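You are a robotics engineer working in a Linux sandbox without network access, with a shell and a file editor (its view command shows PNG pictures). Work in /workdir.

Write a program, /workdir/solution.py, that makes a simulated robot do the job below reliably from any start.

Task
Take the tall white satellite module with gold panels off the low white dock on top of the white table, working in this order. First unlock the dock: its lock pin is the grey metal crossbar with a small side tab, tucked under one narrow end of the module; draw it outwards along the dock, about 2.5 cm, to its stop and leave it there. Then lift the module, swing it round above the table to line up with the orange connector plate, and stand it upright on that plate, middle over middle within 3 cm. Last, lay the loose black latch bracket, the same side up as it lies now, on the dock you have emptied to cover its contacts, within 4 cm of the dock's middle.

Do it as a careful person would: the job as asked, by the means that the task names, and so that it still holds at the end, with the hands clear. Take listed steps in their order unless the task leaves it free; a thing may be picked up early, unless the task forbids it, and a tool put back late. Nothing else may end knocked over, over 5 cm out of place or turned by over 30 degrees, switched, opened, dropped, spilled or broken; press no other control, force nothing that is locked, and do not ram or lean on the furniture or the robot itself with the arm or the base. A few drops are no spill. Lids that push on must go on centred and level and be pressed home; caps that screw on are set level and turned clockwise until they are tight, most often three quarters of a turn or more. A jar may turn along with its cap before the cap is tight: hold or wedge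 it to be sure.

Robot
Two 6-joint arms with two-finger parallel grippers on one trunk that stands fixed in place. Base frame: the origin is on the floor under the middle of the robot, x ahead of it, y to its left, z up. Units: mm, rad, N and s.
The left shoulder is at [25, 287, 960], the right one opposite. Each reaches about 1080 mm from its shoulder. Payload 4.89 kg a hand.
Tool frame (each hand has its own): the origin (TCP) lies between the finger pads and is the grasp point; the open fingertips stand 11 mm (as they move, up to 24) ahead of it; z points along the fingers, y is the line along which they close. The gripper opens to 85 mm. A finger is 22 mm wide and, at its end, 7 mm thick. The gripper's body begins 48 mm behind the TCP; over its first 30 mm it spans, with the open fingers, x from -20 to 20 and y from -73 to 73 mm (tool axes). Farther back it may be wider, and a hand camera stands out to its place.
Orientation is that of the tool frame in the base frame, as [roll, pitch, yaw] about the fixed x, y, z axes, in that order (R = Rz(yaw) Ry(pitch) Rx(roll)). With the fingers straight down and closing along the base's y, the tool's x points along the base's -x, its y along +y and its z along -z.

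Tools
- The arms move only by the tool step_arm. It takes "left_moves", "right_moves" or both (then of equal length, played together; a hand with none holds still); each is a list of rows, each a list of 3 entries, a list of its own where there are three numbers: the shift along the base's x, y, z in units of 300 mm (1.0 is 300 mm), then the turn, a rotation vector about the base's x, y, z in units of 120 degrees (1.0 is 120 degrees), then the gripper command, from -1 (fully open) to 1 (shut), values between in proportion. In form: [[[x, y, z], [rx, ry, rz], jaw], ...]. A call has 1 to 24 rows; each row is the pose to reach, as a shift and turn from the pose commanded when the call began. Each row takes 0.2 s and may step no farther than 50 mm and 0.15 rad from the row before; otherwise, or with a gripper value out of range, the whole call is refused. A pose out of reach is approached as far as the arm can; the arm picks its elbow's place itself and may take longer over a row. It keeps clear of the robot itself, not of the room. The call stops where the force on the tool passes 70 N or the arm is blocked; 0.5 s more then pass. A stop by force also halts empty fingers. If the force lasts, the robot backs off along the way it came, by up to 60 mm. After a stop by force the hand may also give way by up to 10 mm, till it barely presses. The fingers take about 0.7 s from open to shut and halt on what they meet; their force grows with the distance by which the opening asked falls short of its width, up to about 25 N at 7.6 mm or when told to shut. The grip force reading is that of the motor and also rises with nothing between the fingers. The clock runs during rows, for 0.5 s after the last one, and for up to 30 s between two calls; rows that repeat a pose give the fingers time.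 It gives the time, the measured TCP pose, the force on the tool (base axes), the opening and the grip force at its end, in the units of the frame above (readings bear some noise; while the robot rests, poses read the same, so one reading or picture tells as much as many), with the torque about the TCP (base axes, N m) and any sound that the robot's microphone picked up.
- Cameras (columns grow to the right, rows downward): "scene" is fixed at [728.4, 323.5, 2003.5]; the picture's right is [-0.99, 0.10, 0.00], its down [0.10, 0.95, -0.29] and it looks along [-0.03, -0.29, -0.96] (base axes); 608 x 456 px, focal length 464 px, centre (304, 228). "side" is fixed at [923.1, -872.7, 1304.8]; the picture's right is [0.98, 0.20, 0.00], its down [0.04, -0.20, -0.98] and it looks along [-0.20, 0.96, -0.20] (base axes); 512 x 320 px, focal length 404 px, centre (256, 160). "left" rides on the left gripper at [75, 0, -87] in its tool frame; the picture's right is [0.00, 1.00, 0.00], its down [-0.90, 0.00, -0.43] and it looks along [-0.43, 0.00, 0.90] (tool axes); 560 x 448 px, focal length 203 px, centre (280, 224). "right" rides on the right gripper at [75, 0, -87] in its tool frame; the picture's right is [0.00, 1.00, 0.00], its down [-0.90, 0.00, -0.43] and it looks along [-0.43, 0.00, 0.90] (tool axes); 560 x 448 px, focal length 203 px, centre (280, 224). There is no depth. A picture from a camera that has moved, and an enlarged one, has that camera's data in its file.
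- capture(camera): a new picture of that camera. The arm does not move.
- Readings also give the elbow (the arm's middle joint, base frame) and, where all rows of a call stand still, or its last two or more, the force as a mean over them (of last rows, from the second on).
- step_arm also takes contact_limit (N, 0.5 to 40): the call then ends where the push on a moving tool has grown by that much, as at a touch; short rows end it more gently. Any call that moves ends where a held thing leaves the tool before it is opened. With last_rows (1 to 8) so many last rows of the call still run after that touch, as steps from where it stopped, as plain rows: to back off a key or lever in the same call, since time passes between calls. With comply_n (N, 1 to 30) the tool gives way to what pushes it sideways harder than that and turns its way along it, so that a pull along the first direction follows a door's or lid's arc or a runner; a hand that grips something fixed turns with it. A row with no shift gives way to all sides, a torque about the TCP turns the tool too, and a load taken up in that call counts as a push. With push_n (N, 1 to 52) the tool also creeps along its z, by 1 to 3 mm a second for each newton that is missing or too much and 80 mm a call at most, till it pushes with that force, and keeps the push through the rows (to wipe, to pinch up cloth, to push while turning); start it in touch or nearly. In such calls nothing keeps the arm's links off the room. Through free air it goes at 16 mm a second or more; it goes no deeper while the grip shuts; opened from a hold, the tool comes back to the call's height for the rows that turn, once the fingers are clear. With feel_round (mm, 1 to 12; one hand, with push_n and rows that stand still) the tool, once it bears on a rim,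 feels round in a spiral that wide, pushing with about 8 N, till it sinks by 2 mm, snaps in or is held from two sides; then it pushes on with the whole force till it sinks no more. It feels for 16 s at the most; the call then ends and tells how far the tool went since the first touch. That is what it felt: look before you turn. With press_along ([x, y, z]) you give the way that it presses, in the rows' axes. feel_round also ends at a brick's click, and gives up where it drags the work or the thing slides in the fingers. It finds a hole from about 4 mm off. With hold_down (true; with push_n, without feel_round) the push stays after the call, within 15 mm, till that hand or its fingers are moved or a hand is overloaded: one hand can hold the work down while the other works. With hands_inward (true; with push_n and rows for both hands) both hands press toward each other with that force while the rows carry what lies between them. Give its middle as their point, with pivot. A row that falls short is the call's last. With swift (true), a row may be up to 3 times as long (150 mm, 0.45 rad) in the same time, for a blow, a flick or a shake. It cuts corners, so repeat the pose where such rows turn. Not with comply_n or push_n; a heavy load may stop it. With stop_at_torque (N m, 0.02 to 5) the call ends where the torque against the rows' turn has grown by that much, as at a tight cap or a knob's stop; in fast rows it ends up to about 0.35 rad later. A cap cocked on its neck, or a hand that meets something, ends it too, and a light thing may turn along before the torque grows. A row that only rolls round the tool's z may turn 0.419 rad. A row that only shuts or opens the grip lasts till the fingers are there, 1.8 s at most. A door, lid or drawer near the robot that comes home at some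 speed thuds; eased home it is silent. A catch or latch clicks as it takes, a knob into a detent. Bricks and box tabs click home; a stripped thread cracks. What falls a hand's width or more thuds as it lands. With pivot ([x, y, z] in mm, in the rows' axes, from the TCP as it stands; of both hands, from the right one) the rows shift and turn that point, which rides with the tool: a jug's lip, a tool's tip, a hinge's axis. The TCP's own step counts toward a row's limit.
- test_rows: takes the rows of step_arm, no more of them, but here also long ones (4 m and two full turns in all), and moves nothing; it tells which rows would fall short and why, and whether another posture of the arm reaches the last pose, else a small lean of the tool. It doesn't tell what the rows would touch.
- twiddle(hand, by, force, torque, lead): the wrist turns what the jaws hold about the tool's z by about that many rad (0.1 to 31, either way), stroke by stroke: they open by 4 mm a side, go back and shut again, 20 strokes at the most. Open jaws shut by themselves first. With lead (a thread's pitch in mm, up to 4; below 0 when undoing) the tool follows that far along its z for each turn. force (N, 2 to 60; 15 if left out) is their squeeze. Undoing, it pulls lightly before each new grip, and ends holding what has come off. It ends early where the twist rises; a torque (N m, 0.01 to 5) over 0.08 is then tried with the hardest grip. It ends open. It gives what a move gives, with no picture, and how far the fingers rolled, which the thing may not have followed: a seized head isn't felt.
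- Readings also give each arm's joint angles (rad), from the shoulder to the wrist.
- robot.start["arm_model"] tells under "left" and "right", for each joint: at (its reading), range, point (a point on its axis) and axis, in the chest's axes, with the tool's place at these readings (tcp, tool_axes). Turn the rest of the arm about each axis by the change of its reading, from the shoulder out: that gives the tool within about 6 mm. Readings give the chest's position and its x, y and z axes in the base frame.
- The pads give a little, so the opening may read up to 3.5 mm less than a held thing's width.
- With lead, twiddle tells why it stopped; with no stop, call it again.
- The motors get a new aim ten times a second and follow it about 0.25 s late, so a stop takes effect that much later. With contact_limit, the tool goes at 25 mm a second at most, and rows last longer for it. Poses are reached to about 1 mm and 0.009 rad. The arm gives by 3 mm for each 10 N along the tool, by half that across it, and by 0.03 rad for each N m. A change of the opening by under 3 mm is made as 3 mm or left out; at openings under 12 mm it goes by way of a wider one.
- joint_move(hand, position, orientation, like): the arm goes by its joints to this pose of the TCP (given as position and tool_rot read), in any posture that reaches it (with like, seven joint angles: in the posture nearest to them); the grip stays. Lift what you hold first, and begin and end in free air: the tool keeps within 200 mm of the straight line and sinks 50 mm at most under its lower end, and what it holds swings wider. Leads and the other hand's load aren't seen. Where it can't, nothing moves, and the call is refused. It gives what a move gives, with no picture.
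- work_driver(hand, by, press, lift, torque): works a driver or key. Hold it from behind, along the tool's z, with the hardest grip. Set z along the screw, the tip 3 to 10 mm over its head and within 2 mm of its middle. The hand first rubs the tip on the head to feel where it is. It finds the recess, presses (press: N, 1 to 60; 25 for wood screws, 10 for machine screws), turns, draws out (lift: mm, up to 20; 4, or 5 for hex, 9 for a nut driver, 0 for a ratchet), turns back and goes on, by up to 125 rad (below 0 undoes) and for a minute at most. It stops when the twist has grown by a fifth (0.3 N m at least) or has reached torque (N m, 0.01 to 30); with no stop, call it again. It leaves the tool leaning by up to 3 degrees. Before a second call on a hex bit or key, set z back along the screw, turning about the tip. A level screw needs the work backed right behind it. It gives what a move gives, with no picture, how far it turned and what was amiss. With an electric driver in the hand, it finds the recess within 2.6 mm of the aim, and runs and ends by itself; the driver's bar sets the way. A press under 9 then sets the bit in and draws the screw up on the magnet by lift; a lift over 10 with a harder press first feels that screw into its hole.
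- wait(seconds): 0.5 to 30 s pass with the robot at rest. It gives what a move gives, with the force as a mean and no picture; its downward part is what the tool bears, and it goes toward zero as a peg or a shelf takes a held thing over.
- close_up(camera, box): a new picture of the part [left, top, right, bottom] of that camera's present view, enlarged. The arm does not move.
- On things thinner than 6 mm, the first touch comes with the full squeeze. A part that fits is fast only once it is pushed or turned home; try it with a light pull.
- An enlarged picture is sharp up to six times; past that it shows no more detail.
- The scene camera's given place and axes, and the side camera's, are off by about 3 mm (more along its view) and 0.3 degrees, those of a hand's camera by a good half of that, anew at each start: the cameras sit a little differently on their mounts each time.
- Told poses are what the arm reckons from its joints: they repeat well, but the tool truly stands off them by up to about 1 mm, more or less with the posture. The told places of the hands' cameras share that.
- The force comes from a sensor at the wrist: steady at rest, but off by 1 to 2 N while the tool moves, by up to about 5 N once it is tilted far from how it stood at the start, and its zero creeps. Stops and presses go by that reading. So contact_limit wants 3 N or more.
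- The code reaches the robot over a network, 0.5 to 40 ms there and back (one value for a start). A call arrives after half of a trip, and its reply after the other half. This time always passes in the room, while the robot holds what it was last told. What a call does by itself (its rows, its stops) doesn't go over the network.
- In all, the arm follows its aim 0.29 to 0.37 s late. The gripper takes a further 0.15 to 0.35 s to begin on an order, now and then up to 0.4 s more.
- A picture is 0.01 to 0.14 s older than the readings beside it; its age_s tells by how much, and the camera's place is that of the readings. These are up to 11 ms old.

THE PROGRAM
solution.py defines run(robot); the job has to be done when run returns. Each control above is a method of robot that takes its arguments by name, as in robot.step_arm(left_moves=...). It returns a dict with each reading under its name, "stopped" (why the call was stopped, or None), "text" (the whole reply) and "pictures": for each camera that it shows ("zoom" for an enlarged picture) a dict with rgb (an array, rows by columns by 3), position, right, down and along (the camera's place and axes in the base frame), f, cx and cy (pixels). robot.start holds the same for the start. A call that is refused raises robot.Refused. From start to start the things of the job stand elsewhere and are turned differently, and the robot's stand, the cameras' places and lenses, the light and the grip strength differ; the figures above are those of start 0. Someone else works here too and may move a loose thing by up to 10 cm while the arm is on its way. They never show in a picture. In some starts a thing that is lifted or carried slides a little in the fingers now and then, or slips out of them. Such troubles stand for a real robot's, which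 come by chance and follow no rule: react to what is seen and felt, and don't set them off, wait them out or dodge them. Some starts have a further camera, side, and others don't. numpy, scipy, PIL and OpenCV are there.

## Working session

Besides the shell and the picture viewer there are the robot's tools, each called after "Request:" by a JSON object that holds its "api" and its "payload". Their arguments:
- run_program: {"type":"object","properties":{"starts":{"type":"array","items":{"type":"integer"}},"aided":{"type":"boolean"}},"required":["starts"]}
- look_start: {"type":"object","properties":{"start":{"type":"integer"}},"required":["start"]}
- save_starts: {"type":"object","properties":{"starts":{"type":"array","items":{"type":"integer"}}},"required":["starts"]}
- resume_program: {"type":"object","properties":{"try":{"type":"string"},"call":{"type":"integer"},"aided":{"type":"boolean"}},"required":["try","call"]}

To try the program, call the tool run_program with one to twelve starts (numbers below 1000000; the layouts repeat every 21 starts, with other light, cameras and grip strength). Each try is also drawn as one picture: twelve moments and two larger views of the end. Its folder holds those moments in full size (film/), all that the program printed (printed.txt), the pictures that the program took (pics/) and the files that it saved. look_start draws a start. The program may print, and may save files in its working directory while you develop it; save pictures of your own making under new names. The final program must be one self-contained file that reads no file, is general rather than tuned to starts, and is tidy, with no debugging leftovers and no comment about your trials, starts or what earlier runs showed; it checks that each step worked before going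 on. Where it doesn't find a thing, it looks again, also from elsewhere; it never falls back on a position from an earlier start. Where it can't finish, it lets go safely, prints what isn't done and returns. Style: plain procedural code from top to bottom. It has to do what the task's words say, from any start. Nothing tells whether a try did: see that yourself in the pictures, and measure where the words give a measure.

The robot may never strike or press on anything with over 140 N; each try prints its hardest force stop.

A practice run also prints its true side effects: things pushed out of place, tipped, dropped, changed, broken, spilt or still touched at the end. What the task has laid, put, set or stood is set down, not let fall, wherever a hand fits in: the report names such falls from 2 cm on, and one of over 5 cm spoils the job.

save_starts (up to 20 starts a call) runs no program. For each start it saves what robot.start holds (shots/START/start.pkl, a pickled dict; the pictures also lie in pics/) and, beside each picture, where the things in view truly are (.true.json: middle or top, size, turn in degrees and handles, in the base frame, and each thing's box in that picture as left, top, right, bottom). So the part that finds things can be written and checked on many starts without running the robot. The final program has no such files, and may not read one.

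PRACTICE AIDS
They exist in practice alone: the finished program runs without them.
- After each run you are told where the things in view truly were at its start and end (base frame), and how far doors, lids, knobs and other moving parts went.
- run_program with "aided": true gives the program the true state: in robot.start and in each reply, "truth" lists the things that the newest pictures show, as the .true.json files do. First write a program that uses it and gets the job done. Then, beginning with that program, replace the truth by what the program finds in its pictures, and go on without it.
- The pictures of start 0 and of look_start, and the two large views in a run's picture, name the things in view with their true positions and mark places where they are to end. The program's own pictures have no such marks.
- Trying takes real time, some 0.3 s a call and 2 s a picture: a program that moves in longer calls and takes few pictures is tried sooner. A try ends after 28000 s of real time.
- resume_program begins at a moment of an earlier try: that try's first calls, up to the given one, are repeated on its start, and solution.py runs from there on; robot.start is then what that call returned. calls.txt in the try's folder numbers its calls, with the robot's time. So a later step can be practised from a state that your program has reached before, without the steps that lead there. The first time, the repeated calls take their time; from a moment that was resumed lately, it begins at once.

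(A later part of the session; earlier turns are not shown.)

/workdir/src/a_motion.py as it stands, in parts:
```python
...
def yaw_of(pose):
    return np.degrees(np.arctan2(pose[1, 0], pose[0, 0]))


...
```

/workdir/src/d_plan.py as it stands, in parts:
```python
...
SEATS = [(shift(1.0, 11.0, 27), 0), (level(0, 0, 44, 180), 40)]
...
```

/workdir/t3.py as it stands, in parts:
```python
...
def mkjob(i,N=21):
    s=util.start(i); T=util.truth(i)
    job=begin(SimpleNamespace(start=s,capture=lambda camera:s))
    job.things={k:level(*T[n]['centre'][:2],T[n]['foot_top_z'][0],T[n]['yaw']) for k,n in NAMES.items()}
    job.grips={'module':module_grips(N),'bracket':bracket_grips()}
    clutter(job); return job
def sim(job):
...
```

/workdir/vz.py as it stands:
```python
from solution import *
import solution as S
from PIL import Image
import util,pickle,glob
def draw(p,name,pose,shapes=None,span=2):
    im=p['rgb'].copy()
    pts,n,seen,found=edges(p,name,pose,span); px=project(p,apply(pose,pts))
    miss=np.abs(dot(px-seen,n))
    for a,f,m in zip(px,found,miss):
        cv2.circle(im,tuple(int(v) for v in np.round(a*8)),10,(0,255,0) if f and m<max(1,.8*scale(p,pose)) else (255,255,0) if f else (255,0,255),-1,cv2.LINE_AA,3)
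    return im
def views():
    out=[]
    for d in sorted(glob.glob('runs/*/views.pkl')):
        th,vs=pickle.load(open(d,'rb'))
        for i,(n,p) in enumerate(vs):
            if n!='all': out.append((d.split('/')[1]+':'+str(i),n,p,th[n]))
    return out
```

```bash
cd /workdir && cat src/d_plan.py src/z_log.py; cat lg.sh sm.sh; diff runs/049_start348/solution.py solution.py
```

```text
# ---------------------------------------------------------------- planning a transfer

BAR = np.array([0, -45.5, 240.0])       # the middle of the module's top hinge bar
EDGE = np.array([0, 54, 0])                 # the edge of its foot that is farthest from under the bar
BAR_WIDTH, BRACKET_WIDTH = 19.0, 68.5
STAND_OFF = 65.0
FOOTPRINT = {'module': (-145, 145, -95, 80), 'bracket': (-95, 95, -75, 75)}     # as carried, with a margin
BERTH = {'module': (-116, 116, -85, 72), 'bracket': (-88, 88, -70, 70)}         # as set down and lifted
FEET = {'module': [(66, -70), (90, 60)], 'bracket': [(74, -55), (74, 55)]}
HEADROOM = {'module': 20.0, 'bracket': 10.0}        # kept under a carried thing
LOWEST_WAY = {'module': TABLE + 45, 'bracket': TABLE}
HOVER = {'module': 38.0, 'bracket': 14.0}           # how high over its place a carry ends
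TABLE_TOP = np.array([[-650, 360], [-320, 100]])    # the part near the robot, in the frame of the dock fixed on it
STOP_COST = 45.0

# Places as (pose, cost). The module's seats on the plate: in the first, the hinge barrels of the two
# mesh; in the second, half a turn round, the module stands on the plate's barrels.
SEATS = [(shift(1.0, 11.0, 27), 0), (level(0, 0, 44, 180), 40)]

# The bracket's beds on the dock. Lying along the dock it covers the contacts and is borne by them and
# by the dock's barrels. The beds off the middle are for an arm that cannot reach farther.
BEDS = [(level(x, y, 73, half_turn + twist), cost + half_turn / -30 + twist ** 2 / 30)
        for x, y, cost in ((0, 0, 6), (-15, -15, 26), (15, -15, 26), (-21, -21, 46), (21, -21, 46), (0, -27, 56))
        for half_turn in (0, 180) for twist in range(-40, 41, 10)]


def about(point, axis, degrees):
    return shift(*point) @ turn(axis, degrees) @ shift(*-np.array(point, float))


def leaning(point, swing, nod=0.0):
    return about(point, Y, nod) @ about(point, X, -swing)


def camera_sides(lean):
    """A leaning hand must have its camera on top."""
    return (1, -1) if abs(lean) <= 20 else (np.sign(lean),)


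def module_grips(squeeze):
    """Ways to take the bar: slanted, so that the outer finger hooks under it, and leaning along it.
    The bar lies off the module's middle, so the hand first tips the module about its far edge, the more the
    weaker its squeeze, till the weight no longer twists it in the fingers. Short of reach, the foot slides."""
    grips = []
    for slant, lean, sliding, less in product(range(20, 41, 5), range(-60, 61, 10), (0, 2, 4, 5.5, 9), (0, 3) if squeeze < 26 else (0,)):
        a, b = np.radians([slant, lean])
        inward = Y * np.sin(a) - Z * np.cos(a)
        z = inward * np.cos(b) + X * np.sin(b)
        tip = BAR + inward * (18 - 0.35 * abs(slant - 31) - 11 * abs(np.sin(b))) + X * lean ** 3 / 30000
        tilt = np.clip(12 - 0.6 * (squeeze - 21), 2, 12) + 0.3 * max(slant - 30, 0) - less
        slide, heights = sliding * min(tilt, 12), (1, 1, 2) if sliding < 6 else (2, 22, 36)
        cost = (slant - 27) ** 4 / 600 + lean ** 2 / 100 + max(abs(lean) - 40, 0) + slide / 2 + heights[-1] * tilt / 15 + 40 * less
        for side in camera_sides(lean):
            pose = pointing(tip - 24 * z, z, side * X)
            back, carried, lift = pose @ shift(0, 0, -STAND_OFF), leaning(EDGE, tilt) @ pose, shift(0, -slide, HOVER['module'])
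            tipping = [shift(0, -slide * k, height) @ leaning(EDGE, tilt * k) @ pose for k, height in zip((0.4, 0.6, 1), heights)]
            grips.append(SimpleNamespace(
                pose=pose, carried=carried, lift=lift, cost=cost, inward=inward, width=BAR_WIDTH * (np.cos(a) + np.sin(a)),
                label=(slant, lean, int(slide), less),
                take=[back, pose, *tipping, lift @ carried], put=[back, pose, carried, shift(0, 0, HOVER['module']) @ carried]))
    return grips


def bracket_grips():
    """Ways to take the bracket across its waist, leaning along its length."""
    grips = []
    for lean in np.arange(-55, 56, 2.5):
        b = np.radians(lean)
        z = X * np.sin(b) - Z * np.cos(b)
        tip = np.array([0.22 * lean, 0, 2 + 11 * abs(np.sin(b))])
        for side in camera_sides(lean):
            pose = pointing(tip - 17 * z, z, side * X)
            grips.append(SimpleNamespace(
                pose=pose, carried=pose, lift=shift(0, 0, 30), cost=lean ** 2 / 80, label=lean,
                take=[shift(0, 0, 85) @ pose, shift(0, 0, 40) @ pose, pose], put=[shift(0, 0, 45) @ pose, pose]))
    return grips


def arm_room(job, hand, poses, touching, skip=()):
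    """The working arm's clearance at these tool poses, with the other arm parked."""
    return room(job, hand, joints(hand, poses), touching, skip, [joints(OTHER[hand], parked(OTHER[hand]))])


def touched(job, name, stand):
    """What the fingers come near when they take or put the thing there."""
    on_dock = box_distance(stand[None, :3, 3], job.things['dock'], SIZE['dock'])[0] < 15
    return [name, 'dock'] if on_dock else [name]


def tightness(job, name, hand, grips, stand, stage):
    """For each grip, a cost for how tight it is to take or put the thing there; inf if the arm cannot."""
    scene = SimpleNamespace(things=dict(job.things, **{name: stand}))
    poses = stand @ np.array([getattr(grip, stage) for grip in grips])
    clear = np.full(len(grips), -1.0)
    within = reaches(hand, poses).all(1)
    clear[within] = arm_room(scene, hand, poses[within], touched(job, name, stand), ['bracket']).min(1)
    return np.where(clear > 0, 3 * np.maximum(10 - clear, 0), np.inf)


def lifted(grip, stand):
    """Where a thing is taken when it is lifted from its stand, even if it lay askew."""
    return level(*stand[:3, 3] + 2.5 * tilt_of(stand) * Z, yaw_of(stand)) @ grip.lift


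def patch(x0, x1, y0, y1):
    return slab(product(np.linspace(x0, x1, 13), np.linspace(y0, y1, 11)), 0)


def on_table(job, points):
    points = apply(inverse(job.things['dock']), points)[..., :2]
    return np.all((points > TABLE_TOP[:, 0]) & (points < TABLE_TOP[:, 1]), -1)


def tops(job, name, points):
    """The height of what lies at these points of the table, apart from the named thing."""
    heights = TABLE + 45.0 * cluttered(job, points)
    for other, pose in job.things.items():
        if other != name:
            over = box_distance(points + pose[2, 3] * Z, pose, SIZE[other]) < 1
            heights = np.maximum(heights, over * (pose[2, 3] + SIZE[other][2]))
    return heights


def carry_way(job, name, hand, grip, start, end):
    """Tool poses that take the lifted thing from above start to above end, low but over all that is in
    the way, and over bare table as far as can be, in case it falls. None if there is no such way."""
    start, end = lifted(grip, start), end @ shift(0, 0, HOVER[name])
    spin = wrap(yaw_of(end) - yaw_of(start))
    part = np.linspace(0, 1, 41)
    line = np.linspace(start[:3, 3], end[:3, 3], len(part))
    homeward = unit((ARM_BASE * MIRROR[hand] - line[20]) * [1, 1, 0])
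    ways = []
    for swing, bend, turning in product((spin, spin - 360 * np.sign(spin)), (0, 40, 80, 140, 200, -40, -80, -140),
                                        ((0, 1), (0, 0.5), (0.25, 0.75), (0.5, 1))):
        places = line + bend * np.sin(np.pi * part)[:, None] * homeward
        yaws = yaw_of(start) + np.interp(part, turning, (0, swing))
        poses = np.array([level(*place[:2], 0, yaw) for place, yaw in zip(places, yaws)])
        steps = np.maximum(np.linalg.norm(np.diff(places, axis=0), axis=1), 320 * np.radians(np.abs(np.diff(yaws))))
        under = apply(poses[1:], patch(-85, 85, -60, 60))
        risk = steps @ (0.3 + (tops(job, name, under) > TABLE).any(1) + 2 * ~on_table(job, under).all(1))
        heights = np.maximum(tops(job, name, apply(poses[1:-1], patch(*FOOTPRINT[name]))).max(1), LOWEST_WAY[name])
        needs = np.concatenate([[start[2, 3]], heights + HEADROOM[name], [end[2, 3]]])
        along = np.concatenate([[0], np.cumsum(steps)])
        poses[:, 2, 3] = (needs - 0.4 * np.abs(along - along[:, None])).max(1)
        poses[[0, -1]] = start, end
        way = poses @ grip.carried
        if heights.max() < TABLE + 100 and np.abs(np.diff(joints(hand, way), axis=0)).max() < 0.5:
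            ways.append((risk, way))
    for _, way in cheapest(ways, len(ways)):
        if arm_room(job, hand, way, [name, 'dock'], [name]).min() > 0:
            return way
    return None


def workable(job, name, hand, grip, start, end):
    cost = tightness(job, name, hand, [grip], start, 'take') + tightness(job, name, hand, [grip], end, 'put')
    return np.isfinite(cost[0]) and carry_way(job, name, hand, grip, start, end) is not None


def resting_places(job, name):
    """Bare spots on the table top, near the thing, at which it could be set down and taken up again."""
    places = job.things['dock'] @ [shift(x, y) for x, y in product(*(range(*span, 10) for span in TABLE_TOP))]
    near = np.linalg.norm(spot(places) - job.things[name][:3, 3], axis=1) < 450
    stands = (places[near, None] @ np.array(twisted(np.eye(4), range(0, 360, 10)))).reshape(-1, 4, 4)
    stands = stands[on_table(job, apply(stands, slab(mirrored(FEET[name]), 0))).all(1)]
    for other, pose in job.things.items():
        margin = 30 if other == 'dock' else 3
        if other != name:
            stands = stands[box_distance(stands[:, :3, 3], pose, SIZE[other]) > 70]
            stands = stands[box_distance(apply(stands, patch(*BERTH[name])), pose, SIZE[other]).min(1) > margin]
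    stands = stands[~cluttered(job, apply(stands, patch(-85, 85, -60, 60))).any(1)]
    return np.random.default_rng(0).permutation(stands)[:1200]


def best_grips(grips, costs, hand, stands, stage):
    """For each stand, the cheapest of the grips that is within reach there, and its cost."""
    best, price = np.zeros(len(stands), int), np.full(len(stands), np.inf)
    for k in np.argsort(costs)[:np.isfinite(costs).sum()]:
        wanting = np.flatnonzero(np.isinf(price))
        served = wanting[reaches(hand, stands[wanting, None] @ np.array(getattr(grips[k], stage))).all(1)]
        best[served], price[served] = k, costs[k]
    return best, price


def cheapest(options, count):
    return sorted((option for option in options if np.isfinite(option[0])), key=lambda option: option[0])[:count]


def plan(job, name, goals, held=None):
    """The hand, the grip and the stand for the next carry: to one of the goals (pose, cost) or to a stop
    on the table, from which another grip reaches one. The last value is the goal's number, or None.
    Failing that, it goes to a stop at which it is easier to take. A held (hand, grip) thing keeps its grip."""
    start, grips = job.things[name], job.grips[name]
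    own = np.array([grip.cost for grip in grips])
    takes, puts, options, makeshifts = {}, {}, [], []
    for hand in HANDS:
        allowed = [held is None or hand == held[0] and grip is held[1] for grip in grips]
        takes[hand] = np.where(allowed, own + tightness(job, name, hand, grips, start, 'take'), np.inf)
        puts[hand] = np.array([own + cost + tightness(job, name, hand, grips, end, 'put') for end, cost in goals])
        direct = takes[hand] + puts[hand] - own
        for goal, k in np.argwhere(np.isfinite(direct)):
            options.append((direct[goal, k], goal, [(hand, grips[k], start, goals[goal][0])]))
    stops = resting_places(job, name)
    away = np.linalg.norm(stops[:, :3, 3] - start[:3, 3], axis=1)
    onward = {hand: best_grips(grips, puts[hand].min(0), hand, stops, 'take') for hand in HANDS}
    again = np.min([best_grips(grips, own, hand, stops, 'take')[1] for hand in HANDS], 0)
    for hand in HANDS:
        first, there = best_grips(grips, takes[hand], hand, stops, 'put')
        for k in np.flatnonzero(np.isfinite(there)):
            leg = (hand, grips[first[k]], start, stops[k])
            if held or again[k] < takes[hand].min() - 10:
                makeshifts.append((there[k] + min(again[k], 500) + away[k] / 20, None, [leg]))
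            for second, (later, on) in onward.items():
                end = goals[puts[second][:, later[k]].argmin()][0]
                detour = away[k] + np.linalg.norm(stops[k, :3, 3] - end[:3, 3])
                options.append((STOP_COST + there[k] + on[k] + detour / 100, None, [leg, (second, grips[later[k]], stops[k], end)]))
    for cost, goal, legs in cheapest(options, 400) + cheapest(makeshifts, 100):
        if all(workable(job, name, *leg) for leg in legs):
            job.note = (cost, [(leg[0][0], leg[1].label) for leg in legs])
            hand, grip, _, end = legs[0]
            return hand, grip, end, goal
    raise Trouble(f'no arm can move the {name} where it has to go')


NAMES={'module':'satellite module','dock':'corner dock','plate':'spare connector plate','bracket':'small latch bracket'}
def truths(o):
    T={t['name']:t for t in o.get('truth',[])}
    return {k:(T[n]['centre'],T[n]['yaw'],T[n]['tilt'],T[n]['foot_top_z'][0]) for k,n in NAMES.items() if n in T}
LOG=open('log.txt','w')
def fmt(a):
    if isinstance(a,np.ndarray) and a.shape==(4,4):
        return f"[{a[0,3]:.1f} {a[1,3]:.1f} {a[2,3]:.1f} yaw {yaw_of(a):.1f} sw {lean_of(a)[0]:.1f} nod {lean_of(a)[1]:.1f}]"
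    if isinstance(a,float): return f'{a:.2f}'
    return str(a)
def log(job,*a):
    o=job.reading; s=f"{o['clock']:.0f}s "+' '.join(map(fmt,a))
    if len(a)>1 and isinstance(a[1],str) and a[1] in HANDS:
        h=a[1]; s+=f" | F{np.round(force(job,h)).astype(int).tolist()} op {opening(job,h)} N {o[h+'_finger_force']} {str(o.get('stopped') or '')[:40]}"
    LOG.write(s+'\n'); LOG.flush()
_send=send
def send(job,hand,poses,**o):
    ok=_send(job,hand,poses,**o)
    odd=[l for l in job.reading['text'].split('\n') if not l.startswith(('clock','left','right','chest'))]
    e=np.linalg.norm(gap(tool(job,hand),poses[-1])[0])
    if (odd and not o.get('contact_limit')) or (ok and e>6): log(job,'   !!',hand,round(e,1),' '.join(odd)[:200],angles(job,hand).round(2))
    if ok and e>6:
        mv,sp=gap(tool(job,hand),poses[-1])
        try: log(job,'   why',job.robot.test_rows(**{hand+'_moves':[[(mv/300).tolist(),(sp/np.radians(120)).tolist(),0]]})['text'][:300].replace('\n',' '))
        except Exception as x: log(job,'   why',x)
    if not ok and o.get('contact_limit',0)>=30: log(job,'   !!',hand,' '.join(odd)[:60])
    return ok
# usage: lg.sh run start [from] [to]
grep -v -e 'tab ' -e pull1 -e pull2 -e 'on plate' runs/$1_start$2/log.txt | sed 's/stopped in row \([0-9]*\) ([a-z]* hand): the/r\1/; s/np.float64(\([0-9]*\)[.0-9]*)/\1/; s/ sw -\?0.0 nod -\?0.0//; s/module/M/; s/bracket/B/; s/ right / R /; s/ left / L /' | cut -c1-165 | sed -n "${3:-1},${4:-200}p"
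# usage: sm.sh run  -> short summary per start
for d in runs/$1_start*; do s=${d##*start}; echo "== $s L$((s%21)) N$(grep -m1 'tab ' $d/log.txt | sed 's/.* N //') nudge $(grep -m1 nudge $d/log.txt | awk '{print $5}')"; sh lg.sh $1 $s | grep -e plan -e '!!' -e slid -e early -e back -e STOP -e 'no view' -e plain -e why -e askew | sed 's/watch M \([LR]\) \[[^]]*\]/w\1/; s/\[[0-9. -]*yaw[^]]*\]//; s/| F.*//' | cut -c1-110 | awk '/slid/{if(n++>0)next} /plan/{n=0} {printf "%s; ", $0} END{print ""}'; done
654c654
< EDGE = (0, 54, 0)                       # the edge of its foot that is farthest from under the bar
---
> EDGE = np.array([0, 54, 0])                 # the edge of its foot that is farthest from under the bar
660a661
> LOWEST_WAY = {'module': TABLE + 45, 'bracket': TABLE}
667c668
< SEATS = [(shift(1.0, 11.0, 27), 0), (level(0, -1, 44, 180), 40)]
---
> SEATS = [(shift(1.0, 11.0, 27), 0), (level(0, 0, 44, 180), 40)]
672c673,674
<         for x, y, cost in ((0, 0, 6), (-15, -15, 26), (15, -15, 26)) for half_turn in (0, 180) for twist in range(-40, 41, 10)]
---
>         for x, y, cost in ((0, 0, 6), (-15, -15, 26), (15, -15, 26), (-21, -21, 46), (21, -21, 46), (0, -27, 56))
>         for half_turn in (0, 180) for twist in range(-40, 41, 10)]
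715c717
<     for lean in range(-55, 56, 5):
---
>     for lean in np.arange(-55, 56, 2.5):
756a759,773
> def on_table(job, points):
>     points = apply(inverse(job.things['dock']), points)[..., :2]
>     return np.all((points > TABLE_TOP[:, 0]) & (points < TABLE_TOP[:, 1]), -1)
> 
> 
> def tops(job, name, points):
>     """The height of what lies at these points of the table, apart from the named thing."""
>     heights = TABLE + 45.0 * cluttered(job, points)
>     for other, pose in job.things.items():
>         if other != name:
>             over = box_distance(points + pose[2, 3] * Z, pose, SIZE[other]) < 1
>             heights = np.maximum(heights, over * (pose[2, 3] + SIZE[other][2]))
>     return heights
> 
> 
758,759c775,776
<     """Tool poses that take the lifted thing from above start to above end, low but over all that is
<     in the way. None if there is no such way."""
---
>     """Tool poses that take the lifted thing from above start to above end, low but over all that is in
>     the way, and over bare table as far as can be, in case it falls. None if there is no such way."""
765c782,784
<     for swing, bend, haste in product((spin, spin - 360 * np.sign(spin)), (0, 40, 80, 140, -80, 200), (1, 0.6, 1.7)):
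---
>     ways = []
>     for swing, bend, turning in product((spin, spin - 360 * np.sign(spin)), (0, 40, 80, 140, 200, -40, -80, -140),
>                                         ((0, 1), (0, 0.5), (0.25, 0.75), (0.5, 1))):
767,776c786,794
<         poses = np.array([level(*place[:2], 0, yaw_of(start) + swing * k ** haste) for place, k in zip(places, part)])
<         under = apply(poses, patch(*FOOTPRINT[name]))
<         tops = TABLE + 45.0 * (cluttered(job, under).any(1) | (name == 'module'))
<         for other, pose in job.things.items():
<             if other != name:
<                 over = (box_distance(under + pose[2, 3] * Z, pose, SIZE[other]) < 1).any(1)
<                 tops = np.maximum(tops, over * (pose[2, 3] + SIZE[other][2]))
<         travelled = np.linalg.norm(end[:3, 3] - start[:3, 3]) + 2 * abs(swing) + abs(bend)
<         needs = np.concatenate([[start[2, 3]], tops[1:-1] + HEADROOM[name], [end[2, 3]]])
<         poses[:, 2, 3] = (needs - 0.5 * travelled * np.abs(part - part[:, None])).max(1)
---
>         yaws = yaw_of(start) + np.interp(part, turning, (0, swing))
>         poses = np.array([level(*place[:2], 0, yaw) for place, yaw in zip(places, yaws)])
>         steps = np.maximum(np.linalg.norm(np.diff(places, axis=0), axis=1), 320 * np.radians(np.abs(np.diff(yaws))))
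>         under = apply(poses[1:], patch(-85, 85, -60, 60))
>         risk = steps @ (0.3 + (tops(job, name, under) > TABLE).any(1) + 2 * ~on_table(job, under).all(1))
>         heights = np.maximum(tops(job, name, apply(poses[1:-1], patch(*FOOTPRINT[name]))).max(1), LOWEST_WAY[name])
>         needs = np.concatenate([[start[2, 3]], heights + HEADROOM[name], [end[2, 3]]])
>         along = np.concatenate([[0], np.cumsum(steps)])
>         poses[:, 2, 3] = (needs - 0.4 * np.abs(along - along[:, None])).max(1)
779,780c797,800
<         smooth = np.abs(np.diff(joints(hand, way), axis=0)).max() < 0.5
<         if tops.max() < TABLE + 100 and smooth and arm_room(job, hand, way, [name, 'dock'], [name]).min() > 0:
---
>         if heights.max() < TABLE + 100 and np.abs(np.diff(joints(hand, way), axis=0)).max() < 0.5:
>             ways.append((risk, way))
>     for _, way in cheapest(ways, len(ways)):
>         if arm_room(job, hand, way, [name, 'dock'], [name]).min() > 0:
792,793c812,813
<     places = np.array([shift(x, y) for x, y in product(np.arange(*TABLE_TOP[0], 10), np.arange(*TABLE_TOP[1], 10))])
<     near = np.linalg.norm(spot(job.things['dock'] @ places) - job.things[name][:3, 3], axis=1) < 450
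---
>     places = job.things['dock'] @ [shift(x, y) for x, y in product(*(range(*span, 10) for span in TABLE_TOP))]
>     near = np.linalg.norm(spot(places) - job.things[name][:3, 3], axis=1) < 450
795,796c815
<     under = apply(stands, slab(mirrored(FEET[name]), 0))[..., :2]
<     stands = job.things['dock'] @ stands[np.all((under > TABLE_TOP[:, 0]) & (under < TABLE_TOP[:, 1]), (1, 2))]
---
>     stands = stands[on_table(job, apply(stands, slab(mirrored(FEET[name]), 0))).all(1)]
842c861,862
<             makeshifts.append((there[k] + min(again[k], 500) + away[k] / 20, None, [leg]))
---
>             if held or again[k] < takes[hand].min() - 10:
>                 makeshifts.append((there[k] + min(again[k], 500) + away[k] / 20, None, [leg]))
961a982,986
> def transfer(job, hand, name, way):
>     """Carries the held thing along its way, gently at both ends. False if it has left the fingers."""
>     return all(carry(job, hand, name, part, pace) for part, pace in ((way[1:2], 10), (way[2:-1], 28), (way[-1:], 10)))
> 
> 
1008c1033,1036
<     return carry(job, hand, 'module', [*stand @ np.array(grip.take[2:-1]), lifted(grip, stand) @ grip.carried], 5, contact_limit=30)
---
>     swing, nod = lean_of(stand)
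>     righted = level(*spot(stand, *EDGE) + 1.3 * abs(nod) * Z, yaw_of(stand)) @ shift(*-EDGE)
>     way = [righted @ pose for pose in grip.take[2:-1] if lean_of(pose @ job.in_hand)[0] > swing]
>     return carry(job, hand, 'module', [*way, lifted(grip, stand) @ grip.carried], 5, contact_limit=30)
1050c1078
<         if np.linalg.norm(miss[:2]) < (5 if goal is None else 1.2) and abs(wrap(yaw_of(aim) - yaw_of(module))) < 1:
---
>         if np.linalg.norm(miss[:2]) < (5 if goal is None else 1.2) and abs(wrap(yaw_of(aim) - yaw_of(module))) < (2 if goal is None else 0.7):
1098c1126,1127
<             if off is not None and tilt_of(off) < 4 and abs(off[2, 3]) < 7 and (goal != 1 or abs(off[1, 3]) < 4.5):
---
>             centred = off is not None and (goal != 1 or abs(off[1, 3]) + 0.7 * abs(yaw_of(off)) < 1.8 + 0.1 * abs(along))
>             if centred and tilt_of(off) < 4 and abs(off[2, 3]) < 7:
1101c1130
<             aside -= 0 if off is None else np.clip(0.7 * off[1, 3], -5, 5)
---
>             aside -= 0 if off is None else np.clip(0.5 * off[1, 3], -4, 4)
1131c1160
<             held = held and carry(job, hand, 'module', way, 10)
---
>             held = held and transfer(job, hand, 'module', way)
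1137c1166
<             held = carry(job, hand, 'module', way[::-1], 10)
---
>             held = transfer(job, hand, 'module', way[::-1])
1188c1217
<     return np.hypot(*pose[:2, 3]) < 32 and pose[2, 3] > 55 and tilt_of(pose) < 6 and abs(pose[0, 0]) > 0.65
---
>     return np.hypot(*pose[:2, 3]) < 35 and pose[2, 3] > 55 and tilt_of(pose) < 6 and abs(pose[0, 0]) > 0.65
1199c1228
<         if take_bracket(job, hand, grip) and carry(job, hand, 'bracket', carry_way(job, 'bracket', hand, grip, start, end), 14):
---
>         if take_bracket(job, hand, grip) and transfer(job, hand, 'bracket', carry_way(job, 'bracket', hand, grip, start, end)):
```

```bash
cd /workdir && ls runs | tail -30 | tr '\n' ' '; sh sm.sh 054
```

```text
048_start346 048_start347 049_start339 049_start348 049_start349 049_start350 049_start351 049_start352 049_start353 049_start354 049_start355 049_start356 049_start360 049_start372 050_start350 051_start350 052_start356 053_start356 054_start330 054_start337 054_start344 054_start348 054_start350 054_start351 054_start353 054_start354 054_start357 054_start358 054_start359 054_start361 == 330 L15 N23.8  nudge 4.99
46s plan (205, [('r', (35, -40, 106, 0)), ('l', (30, -30, 0, 0))]) None ; 84s    !! R 1.30 r15 held thing L the tool; the commanded pose is now the measured one [0.39 0.97 0.21 1.97 1.; 105s plan (50, [('l', (25, -30, 0, 0))]) 1 ; 153s wL 0.82 slid [ 2.7 -0.3 -4.9] 3.10; 218s    !! L 10.50 r14 held thing left the tool; the commanded pose is now the measured one [-0.04  0.72  0.58; 242s plan (50, [('l', (30, -30, 0, 0))]) 1 ; 290s wL 0.95 slid [ 2.6 -2.2 -2.8] -0.60; 398s back L ; 425s STOPPED the plate was not found; 439s    !! L 7.40  [-0.22  0.37  1.22  2.35  1.27 -2.4 ] ; 439s    why every row is in reach; 
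== 337 L1 N22.0  nudge 5.09
43s plan (45, [('l', (35, 20, 66, 0))]) 0 ; 75s    !! L 6.10  [0.09 0.64 0.66 1.67 1.14 1.36] ; 75s    why every row is in reach; 96s wL 0.84 slid [-4.5  1.9 -3.9] 3.90; 139s plan (21, [('l', np.float64(-25.0))]) 15 ; 
== 344 L8 N20.9  nudge 5.27
42s plan (10, [('l', (25, 30, 0, 0))]) 0 ; 85s wL 1.00 slid [-0.8  2.9 -4.7] -0.30; 92s back L ; 101s    !! L 189.50 r7 held thing left the tool; the commanded pose is now the measured one [-0.26  0.2   1.17; 239s STOPPED the M was not found; 
== 348 L12 N21.6  nudge 4.84
42s plan (115, [('r', (30, -20, 0, 0)), ('l', (25, 40, 0, 0))]) None ; 104s wR 0.95 slid [-2.8  0.5 -0.7] 0.30; 132s plan (57, [('l', (25, 40, 0, 0))]) 1 ; 176s wL 0.98 slid [ 2.9  0.2 -3.6] 1.90; 200s back L ; 212s plan (157, [('l', (25, 40, 0, 0))]) 1 ; 224s    !! L 406.30 r4 held thing left the tool; the commanded pose is now the measured one [0.71 0.65 0.76 2.; 245s plan (149, [('r', (25, 0, 0, 0)), ('l', (35, -20, 108, 0))]) None ; 311s wR 0.94 slid [4.4 0.5 0. ] 2.10; 343s plan (140, [('l', (40, -20, 108, 0))]) 0 ; 394s    !! L r19 held thing left the tool; ; 396s    !! L 0.50 heard: thud [0.87 0.83 0.4  1.77 1.78 1.28] ; 495s inspect askew M L  0.39; 592s inspect askew M L  0.31; 596s inspect askew M L  0.39; 643s STOPPED the M was not found; 
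== 350 L14 N23.1  nudge 5.28
40s plan (113, [('r', (30, 0, 21, 0)), ('l', (30, 30, 0, 0))]) None ; 103s wR 0.94 slid [ 3.2  5.6 -1.6] 2.20; 130s plan (50, [('l', (30, 30, 0, 0))]) 1 ; 172s wL 0.98 slid [-1.4  0.6 -2.9] 5.20; 190s    !! L 1.60 r20 held thing left the tool; the commanded pose is now the measured one [0.32 0.72 0.56 1.8; 242s plan (50, [('l', (25, 30, 0, 0))]) 1 ; 276s wL 0.98 slid [-3.2 -1.3 -0.6] 3.10; 315s    !! L 23.10 r15 held thing left the tool; the commanded pose is now the measured one [0.3  0.75 0.53 1.; 490s STOPPED the M was not found; 
== 351 L15 N24.4  nudge 5.08
44s plan (203, [('r', (35, -40, 103, 0)), ('l', (25, -30, 0, 0))]) None ; 78s    !! R r11 held thing L the tool ; 100s plan (156, [('r', (35, -40, 63, 0)), ('l', (25, -30, 0, 0))]) None ; 145s wR 0.98 slid [ 2.3  6.6 -8.3] 3.90; 176s plan (50, [('l', (25, -30, 0, 0))]) 1 ; 222s wL 0.97 slid [-0.7  1.6 -8.2] -0.40; 294s    !! L 1.10 r16 held thing left the tool; the commanded pose is now the measured one [-0.04  0.73  0.54 ; 316s plan (57, [('l', (25, -40, 0, 0))]) 1 ; 355s wL 0.98 slid [-1.5 -0.9 -3.5] 0.90; 378s    !! L 0.70 r14 held thing left the tool; the commanded pose is now the measured one [ 0.02  0.64  0.78 ; 402s plan (57, [('l', (30, -40, 0, 0))]) 1 ; 440s wL 0.95 slid [-1.6 -0.5 -3.7] -1.80; 482s plan (56, [('r', np.float64(-37.5))]) 38 ; 505s    !! R 0.40 r4 held thing L the tool; the commanded pose is now the measured one [ 0.27  0.56  1.51  2.7; 524s plan (66, [('r', np.float64(-37.5))]) 38 ; 556s    !! R 10.60 r11 held thing L the tool; the commanded pose is now the measured one [ 0.31  0.42  1.7   2; 570s plan (38, [('r', np.float64(45.0))]) 11 ; 594s    !! R 82.90 r16 held thing L the tool; the commanded pose is now the measured one [-0.09  1.    0.56  1; 610s STOPPED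 no arm can move the B where it has to go; 
== 353 L17 N35.7  nudge 4.65
44s plan (51, [('r', (25, 0, 0, 0)), ('l', (25, 0, 0, 0))]) None ; 82s wR 0.98 slid [ 1.4  1.6 -0.5] 0.60; 112s plan (0, [('l', (25, 0, 0, 0))]) 0 ; 137s    !! L r13 held thing left the tool; ; 158s plan (0, [('l', (25, 0, 0, 0))]) 0 ; 193s wL 1.00 slid [ 0.4  1.6 -1.2] 0.50; 226s plan (0, [('r', np.float64(0.0))]) 13 ; 
== 354 L18 N40.2  nudge 5.08
40s plan (0, [('l', (25, 0, 0, 0))]) 0 ; 79s wL 1.00 slid [  3.2   4.7 -12.5] 2.90; 120s plan (0, [('l', np.float64(0.0))]) 13 ; 144s    !! L 0.50 r15 held thing left the tool; the commanded pose is now the measured one [ 0.16  0.76  0.82 ; 
== 357 L0 N35.4  nudge 5.05
45s plan (59, [('r', (30, -30, 0, 0)), ('l', (25, 0, 0, 0))]) None ; 80s wR 0.88 slid [ 4.   2.2 -1.1] -1.40; 109s plan (0, [('l', (25, 0, 0, 0))]) 0 ; 146s wL 1.00 slid [-1.7  2.9  0.5] 0.50; 180s plan (16, [('r', np.float64(32.5))]) 12 ; 
== 358 L1 N30.6  nudge 5.10
43s plan (14, [('l', (30, 10, 24, 0))]) 0 ; 69s    !! L r15 held thing left the tool; ; 72s    !! L 20.00  [0.13 0.85 0.03 1.28 1.32 1.4 ] ; 72s    why L hand would fall short: row 1 (row 1: joint 3 at its end (1 is at the shoulder); short by 11.0 mm ; 115s plan (27, [('l', (35, 20, 30, 0))]) 0 ; 159s wL 0.87 slid [ 1.3  3.4 -4. ] 2.70; 194s plan (21, [('l', np.float64(-25.0))]) 15 ; 
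== 359 L2 N30.6  nudge 5.21
41s plan (53, [('r', (30, -10, 0, 0)), ('l', (25, 0, 0, 0))]) None ; 86s wR 0.94 slid [-0.5 -4.4  2.8] -1.20; 115s plan (0, [('l', (25, 0, 0, 0))]) 0 ; 154s wL 1.00 slid [-0.4  4.9 -9.5] -0.20; 188s plan (0, [('r', np.float64(7.5))]) 13 ; 207s    !! R 0.70 r4 held thing L the tool; the commanded pose is now the measured one [0.08 0.37 1.48 1.73 1.; 219s plan (1, [('r', np.float64(10.0))]) 13 ; 
== 361 L4 N22.0  nudge 4.69
42s plan (65, [('r', (30, -30, 0, 0)), ('l', (30, 10, 0, 0))]) None ; 84s wR 1.00 slid [-0.3  4.4 -5.8] 4.20; 116s plan (2, [('l', (30, 10, 0, 0))]) 0 ; 153s    !! L 175.30 heard: thud r15 held thing left the tool; the commanded pose is now the measured one [0.25; 155s    !! L 1.20 heard: thud [0.25 0.08 1.35 1.79 1.67 2.3 ] ; 244s inspect askew M L  0.28; 342s inspect askew M L  0.29; 344s inspect askew M L  0.36; 404s STOPPED the M was not found; 
```

```bash
cd /workdir && sh lg.sh 054 350 1 70
```

```text
6s sighting M scene [895.6 -543.7 975.0 yaw -107.4] 0.93
9s sighting plate scene [858.6 -1.1 920.0 yaw 137.1] 0.87
9s sighting B scene [686.0 -434.9 920.0 yaw 136.5] 1.00
15s inspect M R [890.9 -541.2 976.0 yaw -107.2] 1.00
37s inspect M R [890.7 -541.5 976.2 yaw -107.1 sw 0.1 nod -0.1] 1.00
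40s sighting plate scene [858.7 -1.2 920.0 yaw 137.0] 0.86
40s plan (113, [('r', (30, 0, 21, 0)), ('l', (30, 30, 0, 0))]) None [800.7 -157.1 920.0 yaw -47.2]
80s narrow R | F[1, -1, -1] op 27.9 N 0.1 
84s deep R 2.20 | F[2, -2, 0] op 28.3 N 0.3 r16 forc
85s bar shut R 0.00 | F[2, -2, 2] op 26.0 N 22.4 
103s watch M R [800.1 -160.9 965.9 yaw -47.7 sw 12.9 nod 0.2] 0.94 slid [ 3.2  5.6 -1.6] 2.20
103s miss R [ -2.7   4.4 -19.6] 0.50 | F[0, -1, -14] op 25.6 N 22.0 
104s watch M R [802.3 -157.5 946.0 yaw -46.9 sw 13.1 nod -0.0] 0.91 slid [ 3.6  6.2 -1.6] 2.10
104s miss R [-1.   0.5  0.3] -0.40 | F[0, -1, -14] op 25.6 N 23.0 
109s touch R 0.00 | F[0, -1, -12] op 25.6 N 23.1 r12 forc
109s watch M R [801.3 -157.0 932.6 yaw -46.8 sw 12.8 nod -0.0] 0.95 slid [ 2.8  5.3 -1.5] 1.90
115s watch M R [800.9 -157.6 920.6 yaw -46.8 sw -0.1 nod -0.1] 0.98 slid [ 2.4  5.5 -2.3] 2.00
115s stood R [0.5 -0.2 0.6 yaw 0.5 sw -0.1 nod -0.1] | F[1, 0, -8] op 25.6 N 22.7 r7 force
115s release R | F[1, 0, -8] op 25.6 N 22.7 r7 force
126s inspect M R [793.8 -160.4 920.7 yaw -46.4 sw 0.2 nod -0.1] 1.00
130s sighting plate scene [856.5 1.4 920.0 yaw 137.1] 0.72
130s plan (50, [('l', (30, 30, 0, 0))]) 1 [856.5 1.4 964.0 yaw -42.9]
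150s narrow L | F[0, 2, 1] op 28.8 N 1.2 
154s deep L 1.50 | F[1, 0, 2] op 28.8 N 0.0 r14 force
155s bar shut L 0.00 | F[1, 1, 2] op 26.0 N 22.7 
172s watch M L [849.4 -19.5 1010.0 yaw -43.3 sw 15.8 nod -2.5] 0.98 slid [-1.4  0.6 -2.9] 5.20
172s watch plate L [851.6 -1.6 921.0 yaw 137.2 sw -0.1 nod 0.0] 0.94
172s miss L [-11.6  16.7 -13. ] 0.50 | F[-1, 0, -14] op 26.0 N 23.0 
174s watch M L [851.6 -0.3 997.0 yaw -43.3 sw 15.8 nod -2.5] 1.00 slid [-1.3  0.7 -3.3] 5.20
174s watch plate L [851.9 -1.6 920.8 yaw 137.2 sw -0.0 nod 0.1] 0.85
174s miss L [ 0.1  1.3 -0.2] 0.50 | F[0, 0, -14] op 26.0 N 23.0 
175s watch M L [852.8 -0.8 997.1 yaw -42.7 sw 15.9 nod -2.5] 0.98 slid [-0.9 -0.1 -3. ] 5.00
175s watch plate L [851.9 -1.8 920.7 yaw 137.2 sw -0.1 nod 0.1] 0.89
175s miss L [-0.4  0.7 -0.3] -0.10 | F[-1, 0, -14] op 26.0 N 23.2 
179s touch L 0.60 | F[-1, 0, -13] op 26.0 N 23.1 r11 force
179s watch M L [850.6 -0.0 983.1 yaw -41.9 sw 16.2 nod -2.0] 0.92 slid [-0.6  0.7 -3.1] 5.30
186s watch M L [815.0 -40.0 959.7 yaw -43.1 sw 12.6 nod 0.0] 1.00 slid [-0.6  3.1 -7. ] 18.60
186s stood L [-1.1 -53.1 -5.0 yaw -0.3 sw 12.6 nod 0.0] | F[-2, 1, -9] op 26.9 N 22.7 r8 force 
190s    !! L 1.60 r20 held thing left the tool; the commanded pose is now the measured one [0.32 0.72 0.56 1.88 1.63 2.63] | F[-1, 0, 0] op 0.0 N 18.8 stopped in row
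190s release L | F[-1, 0, 0] op 0.0 N 18.8 r20 held 
204s sighting M scene [840.0 12.4 954.9 yaw -42.0 sw 10.0 nod 0.3] 0.86
242s inspect M L [841.1 11.1 956.2 yaw -42.0 sw 10.1 nod 0.2] 1.00
242s plan (50, [('l', (25, 30, 0, 0))]) 1 [851.9 -1.8 964.0 yaw -42.8]
258s narrow L | F[-2, -1, 0] op 28.3 N 0.7 
262s deep L 0.70 | F[-1, -2, 1] op 28.8 N 1.3 r15 force
263s bar shut L -0.40 | F[-1, -2, 3] op 24.8 N 22.4 
276s watch M L [847.9 -17.2 1011.6 yaw -42.5 sw 14.0 nod -2.3] 0.98 slid [-3.2 -1.3 -0.6] 3.10
276s watch plate L [857.4 5.0 921.0 yaw 137.8 sw -0.1 nod 0.0] 0.81
276s miss L [ -8.7  24.4 -16.5] 0.30 | F[-1, 0, -14] op 25.2 N 23.2 
278s watch M L [857.4 5.0 995.8 yaw -42.7 sw 14.2 nod -2.6] 1.00 slid [-3.5 -2.3 -0.8] 3.20
278s watch plate L [857.7 5.3 920.2 yaw 137.9] 0.85
278s miss L [-1.1  2.  -1.1] 0.60 | F[-1, -1, -14] op 25.2 N 22.6 
279s watch M L [857.6 8.6 993.8 yaw -41.4 sw 14.1 nod -2.1] 1.00 slid [-3.2 -1.7 -0.8] 3.30
279s watch plate L [857.8 5.3 920.0 yaw 138.0] 0.82
279s miss L [ 2.5 -0.7  0. ] -0.60 | F[0, -1, -14] op 25.2 N 22.9 
280s watch M L [858.7 6.2 993.6 yaw -42.2 sw 14.0 nod -2.2] 0.96 slid [-3.5 -2.3 -1.1] 3.00
280s watch plate L [857.6 5.1 920.3 yaw 138.0 sw -0.0 nod 0.1] 0.77
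280s miss L [-0.6  0.1  0.6] 0.10 | F[0, 0, -14] op 25.2 N 22.8 
285s touch L 1.10 | F[0, 0, -12] op 25.2 N 23.0 r11 force
285s watch M L [858.1 5.2 981.3 yaw -42.7 sw 14.5 nod -2.3] 0.98 slid [-3.3 -0.9 -1. ] 3.60
291s watch M L [823.9 -38.0 960.5 yaw -43.8 sw 12.8 nod -1.0] 0.94 slid [-3.5  0.8 -3.7] 16.40
291s stood L [3.8 -54.6 -3.8 yaw -1.8 sw 12.8 nod -1.0] | F[0, -1, -8] op 26.5 N 23.2 r9 force 
296s watch M L [850.3 -0.8 987.4 yaw -43.0 sw 17.3 nod -2.0] 0.96 slid [-3.3  1.1 -6.4] 6.30
296s watch plate L [857.5 5.4 920.3 yaw 137.9 sw -0.1 nod 0.0] 0.68
296s miss L [ 2.3 15.9  9.5] 0.90 | F[0, -1, -14] op 25.6 N 22.9 
297s watch M L [866.4 13.2 996.1 yaw -41.8 sw 16.2 nod -1.8] 1.00 slid [-3.3  1.5 -6.7] 5.20
297s watch plate L [857.5 5.4 920.4 yaw 137.9 sw -0.1 nod -0.0] 0.96
297s miss L [ 0.8 -5.6 -0.4] -0.20 | F[0, 0, -14] op 25.6 N 22.6 
298s watch M L [863.4 9.0 995.9 yaw -42.0 sw 16.0 nod -1.7] 0.96 slid [-3.4  1.  -6.4] 5.00
298s watch plate L [857.5 5.3 920.4 yaw 137.9 sw -0.1 nod 0.1] 0.94
```

```bash
cd /workdir && cat t12.py; nproc; time OMP_NUM_THREADS=1 python3 t12.py 'range(21)' [23] [1]
```

```text
from t3 import *
def one2(a):
    i,N,seed=a; t=time.time(); job=mkjob(i,N); r=np.random.default_rng(seed*100+i)
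    d=job.things['dock']; e=level(*r.normal(size=2)*3.5,0,r.normal()*0.6)
    job.things['dock']=d@e; job.things['module']=job.things['module']@e
    for k in ('plate','bracket'): job.things[k]=job.things[k]@level(*r.normal(size=2)*4.5,0,r.normal()*0.7)
    line,ok=sim(job); return f"{i} N{N} {' | '.join(line)} {time.time()-t:.0f}s"
if __name__=='__main__':
    from multiprocessing import Pool
    L=eval(sys.argv[1]); Ns=eval(sys.argv[2]); S=eval(sys.argv[3])
    for l in Pool().map(one2,[(i,N,s) for i in L for N in Ns for s in S]): print(l.replace(', ',','))
2
0 N23 m:r(30,-40,43,0) c90 ->(-140,-170,0) | m:l(30,0,0,0) c2 ->goal0 | b:r32.5 c17 ->goal170 16s
1 N23 m:l(35,0,66,0) c41 ->goal0 | b:l-20.0 c18 ->goal-160 14s
2 N23 m:r(30,-30,0,0) c63 ->(-270,-160,-30) | m:l(25,0,0,0) c1 ->goal0 | b:r10.0 c1 ->goal-180 24s
3 N23 m:r(35,-50,66,0) c170 ->(-150,-220,30) | m:l(35,50,0,0) c43 ->goal0 | b:r-42.5 c42 ->goal-20 17s
4 N23 m:r(25,-30,0,0) c66 ->(90,-220,0) | m:l(30,10,0,0) c3 ->goal0 | b:r7.5 c1 ->goal-180 24s
5 N23 m:l(25,0,0,0) c1 ->goal0 | b:l0.0 c0 ->goal-180 8s
6 N23 m:r(35,0,66,0) c41 ->goal0 | b:r7.5 c1 ->goal-180 13s
7 N23 m:r(25,-20,0,0) c5 ->goal0 | b:r0.0 c0 ->goal-180 14s
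8 N23 m:l(25,30,0,0) c10 ->goal0 | b:l12.5 c74 ->goal0 13s
9 N23 m:r(30,-30,0,0) c11 ->goal0 | b:r0.0 c0 ->goal-180 16s
10 N23 m:r(30,-40,59,0) c102 ->(180,-230,-10) | m:l(30,0,0,0) c2 ->goal0 | b:l0.0 c70 ->(120,-190,100) | b:r37.5 c21 ->goal170 25s
11 N23 m:l(25,-20,0,0) c5 ->goal0 | b:l0.0 c0 ->goal-180 7s
12 N23 m:r(25,-30,0,0) c104 ->(190,-210,-140) | m:l(20,-50,0,0) c40 ->goal0 | b:r2.5 c0 ->goal-180 52s
13 N23 m:r(30,40,0,0) c58 ->goal-180 | b:r0.0 c0 ->goal-180 14s
14 N23 m:r(35,40,66,0) c97 ->goal-180 | b:r0.0 c0 ->goal-180 52s
15 N23 m:r(35,-50,66,0) c178 ->(-260,-200,-40) | m:l(25,-30,0,0) c50 ->goal-180 | b:r-35.0 c55 ->goal-20 35s
16 N23 m:r(30,-20,0,0) c57 ->(-230,-180,-50) | m:l(30,0,0,0) c2 ->goal0 | b:r2.5 c0 ->goal-180 25s
17 N23 m:r(30,-20,0,0) c58 ->(-230,-220,-50) | m:l(30,0,0,0) c2 ->goal0 | b:r0.0 c0 ->goal-180 26s
18 N23 m:l(30,0,0,0) c2 ->goal0 | b:l0.0 c0 ->goal-180 10s
19 N23 m:l(30,0,97,0) c75 ->goal0 | b:l27.5 c40 ->goal20 10s
20 N23 m:r(25,-30,0,0) c104 ->(-270,-160,-20) | m:l(30,10,0,0) c43 ->goal-180 | b:r7.5 c1 ->goal-180 19s
real	3m50.455s
user	6m20.458s
sys	0m44.484s
```

```bash
cd /workdir && cat t3.py; cat > t16.py <<'EOF'
from t3 import *
import t3
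def one2(a):
    i,N,seed=a; t=time.time(); job=mkjob(i,N); r=np.random.default_rng(seed*100+i)
    S.SEATS[1]=(S.SEATS[1][0],1000) if 'S' in globals() else None
    line,ok=sim(job); return f"{i} N{N} {' | '.join(line)} {time.time()-t:.0f}s"
EOF
```

```text
from vz import *
import time,sys
NAMES={'module':'satellite module','dock':'corner dock','plate':'spare connector plate','bracket':'small latch bracket'}
def mkjob(i,N=21):
    s=util.start(i); T=util.truth(i)
    job=begin(SimpleNamespace(start=s,capture=lambda camera:s))
    job.things={k:level(*T[n]['centre'][:2],T[n]['foot_top_z'][0],T[n]['yaw']) for k,n in NAMES.items()}
    job.grips={'module':module_grips(N),'bracket':bracket_grips()}
    clutter(job); return job
def sim(job):
    line=[]; ok=True
    for name,ref,G in (('module','plate',SEATS),('bracket','dock',BEDS)):
        for leg in range(3):
            try: hand,grip,end,goal=plan(job,name,[(job.things[ref]@p,c) for p,c in G])
            except Trouble as e: line.append('NO '+name); return line,False
            rel=inverse(job.things['dock'])@end
            line.append(f"{name[0]}:{hand[0]}{grip.label} c{job.note[0]:.0f} ->"+(f"goal{wrap(yaw_of(G[goal][0])):.0f}" if goal is not None else f"({rel[0,3]:.0f},{rel[1,3]:.0f},{yaw_of(rel):.0f})"))
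            job.things[name]=end
            if goal is not None: break
    return line,True
def one(a):
    t=time.time(); line,ok=sim(mkjob(*a)); return f"{a[0]} {' | '.join(line)} {time.time()-t:.0f}s"
if __name__=='__main__':
    from multiprocessing import Pool
    for N in map(float,sys.argv[1:] or [21]):
        print('N',N)
        for l in Pool().map(one,[(i,N) for i in range(21)]): print(l)
```

```bash
cd /workdir && cat > t16.py <<'EOF'
from t3 import *
SEATS[1]=(SEATS[1][0],1000)
def one2(a):
    i,N=a; t=time.time(); job=mkjob(i,N)
    line,ok=sim(job); 
    d=job.things['plate']
    return f"{i} N{N} plate({d[0,3]:.0f},{d[1,3]:.0f},{yaw_of(d):.0f}) {' | '.join(line)} {time.time()-t:.0f}s"
if __name__=='__main__':
    from multiprocessing import Pool
    for l in Pool().map(one2,[(i,N) for i in (12,13,14,15,20) for N in (22,32)]): print(l.replace(', ',','))
EOF
OMP_NUM_THREADS=1 python3 t16.py
```

```text
Still running in the background as job /tmp/bash_jobs.1000/079b77e9fd97 (pid 8922).
```

View /workdir/start0/pics/000_scene.png

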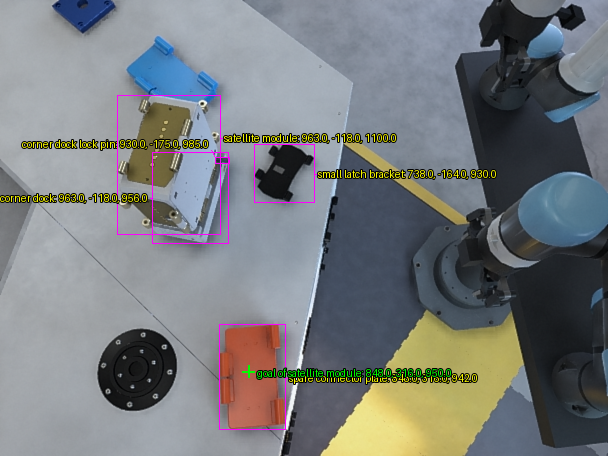

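```bash
cat /tmp/bash_jobs.1000/079b77e9fd97/stdout /tmp/bash_jobs.1000/079b77e9fd97/stderr
```

```text
12 N22 plate(740,139,145) m:r(30,-20,0,0) c1076 ->(160,-210,50) | m:l(25,40,0,0) c1018 ->goal-180 | b:r0.0 c0 ->goal-180 344s
12 N32 plate(740,139,145) m:r(30,0,0,0) c1001 ->goal-180 | b:r0.0 c0 ->goal-180 171s
13 N22 plate(870,78,-178) m:r(25,-10,0,0) c64 ->(-310,-140,-50) | m:l(30,-30,0,0) c11 ->goal0 | b:r0.0 c0 ->goal-180 23s
13 N32 plate(870,78,-178) m:r(25,0,0,0) c56 ->(-300,-140,-40) | m:l(25,-20,0,0) c5 ->goal0 | b:r0.0 c0 ->goal-180 20s
14 N22 plate(853,-1,137) m:r(30,-10,22,0) c1075 ->(-310,-220,40) | m:l(25,30,0,0) c1011 ->goal-180 | b:r0.0 c0 ->goal-180 457s
14 N32 plate(853,-1,137) m:r(30,10,0,0) c1002 ->goal-180 | b:r0.0 c0 ->goal-180 153s
15 N22 plate(942,349,40) m:r(35,-40,108,0) c1169 ->(-220,-210,-40) | m:l(25,-30,0,0) c1011 ->goal-180 | b:r-37.5 c57 ->goal-20 225s
15 N32 plate(942,349,40) m:r(30,-40,48,0) c1109 ->(-210,-190,-40) | m:l(25,-20,0,0) c1005 ->goal-180 | b:r-37.5 c57 ->goal-20 226s
20 N22 plate(901,403,103) m:r(30,-30,0,0) c1067 ->(-270,-150,-10) | m:l(30,20,0,0) c1006 ->goal-180 | b:r7.5 c1 ->goal-180 24s
20 N32 plate(901,403,103) m:r(30,-10,0,0) c1054 ->(-260,-170,40) | m:l(25,0,0,0) c1001 ->goal-180 | b:r7.5 c1 ->goal-180 19s
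```

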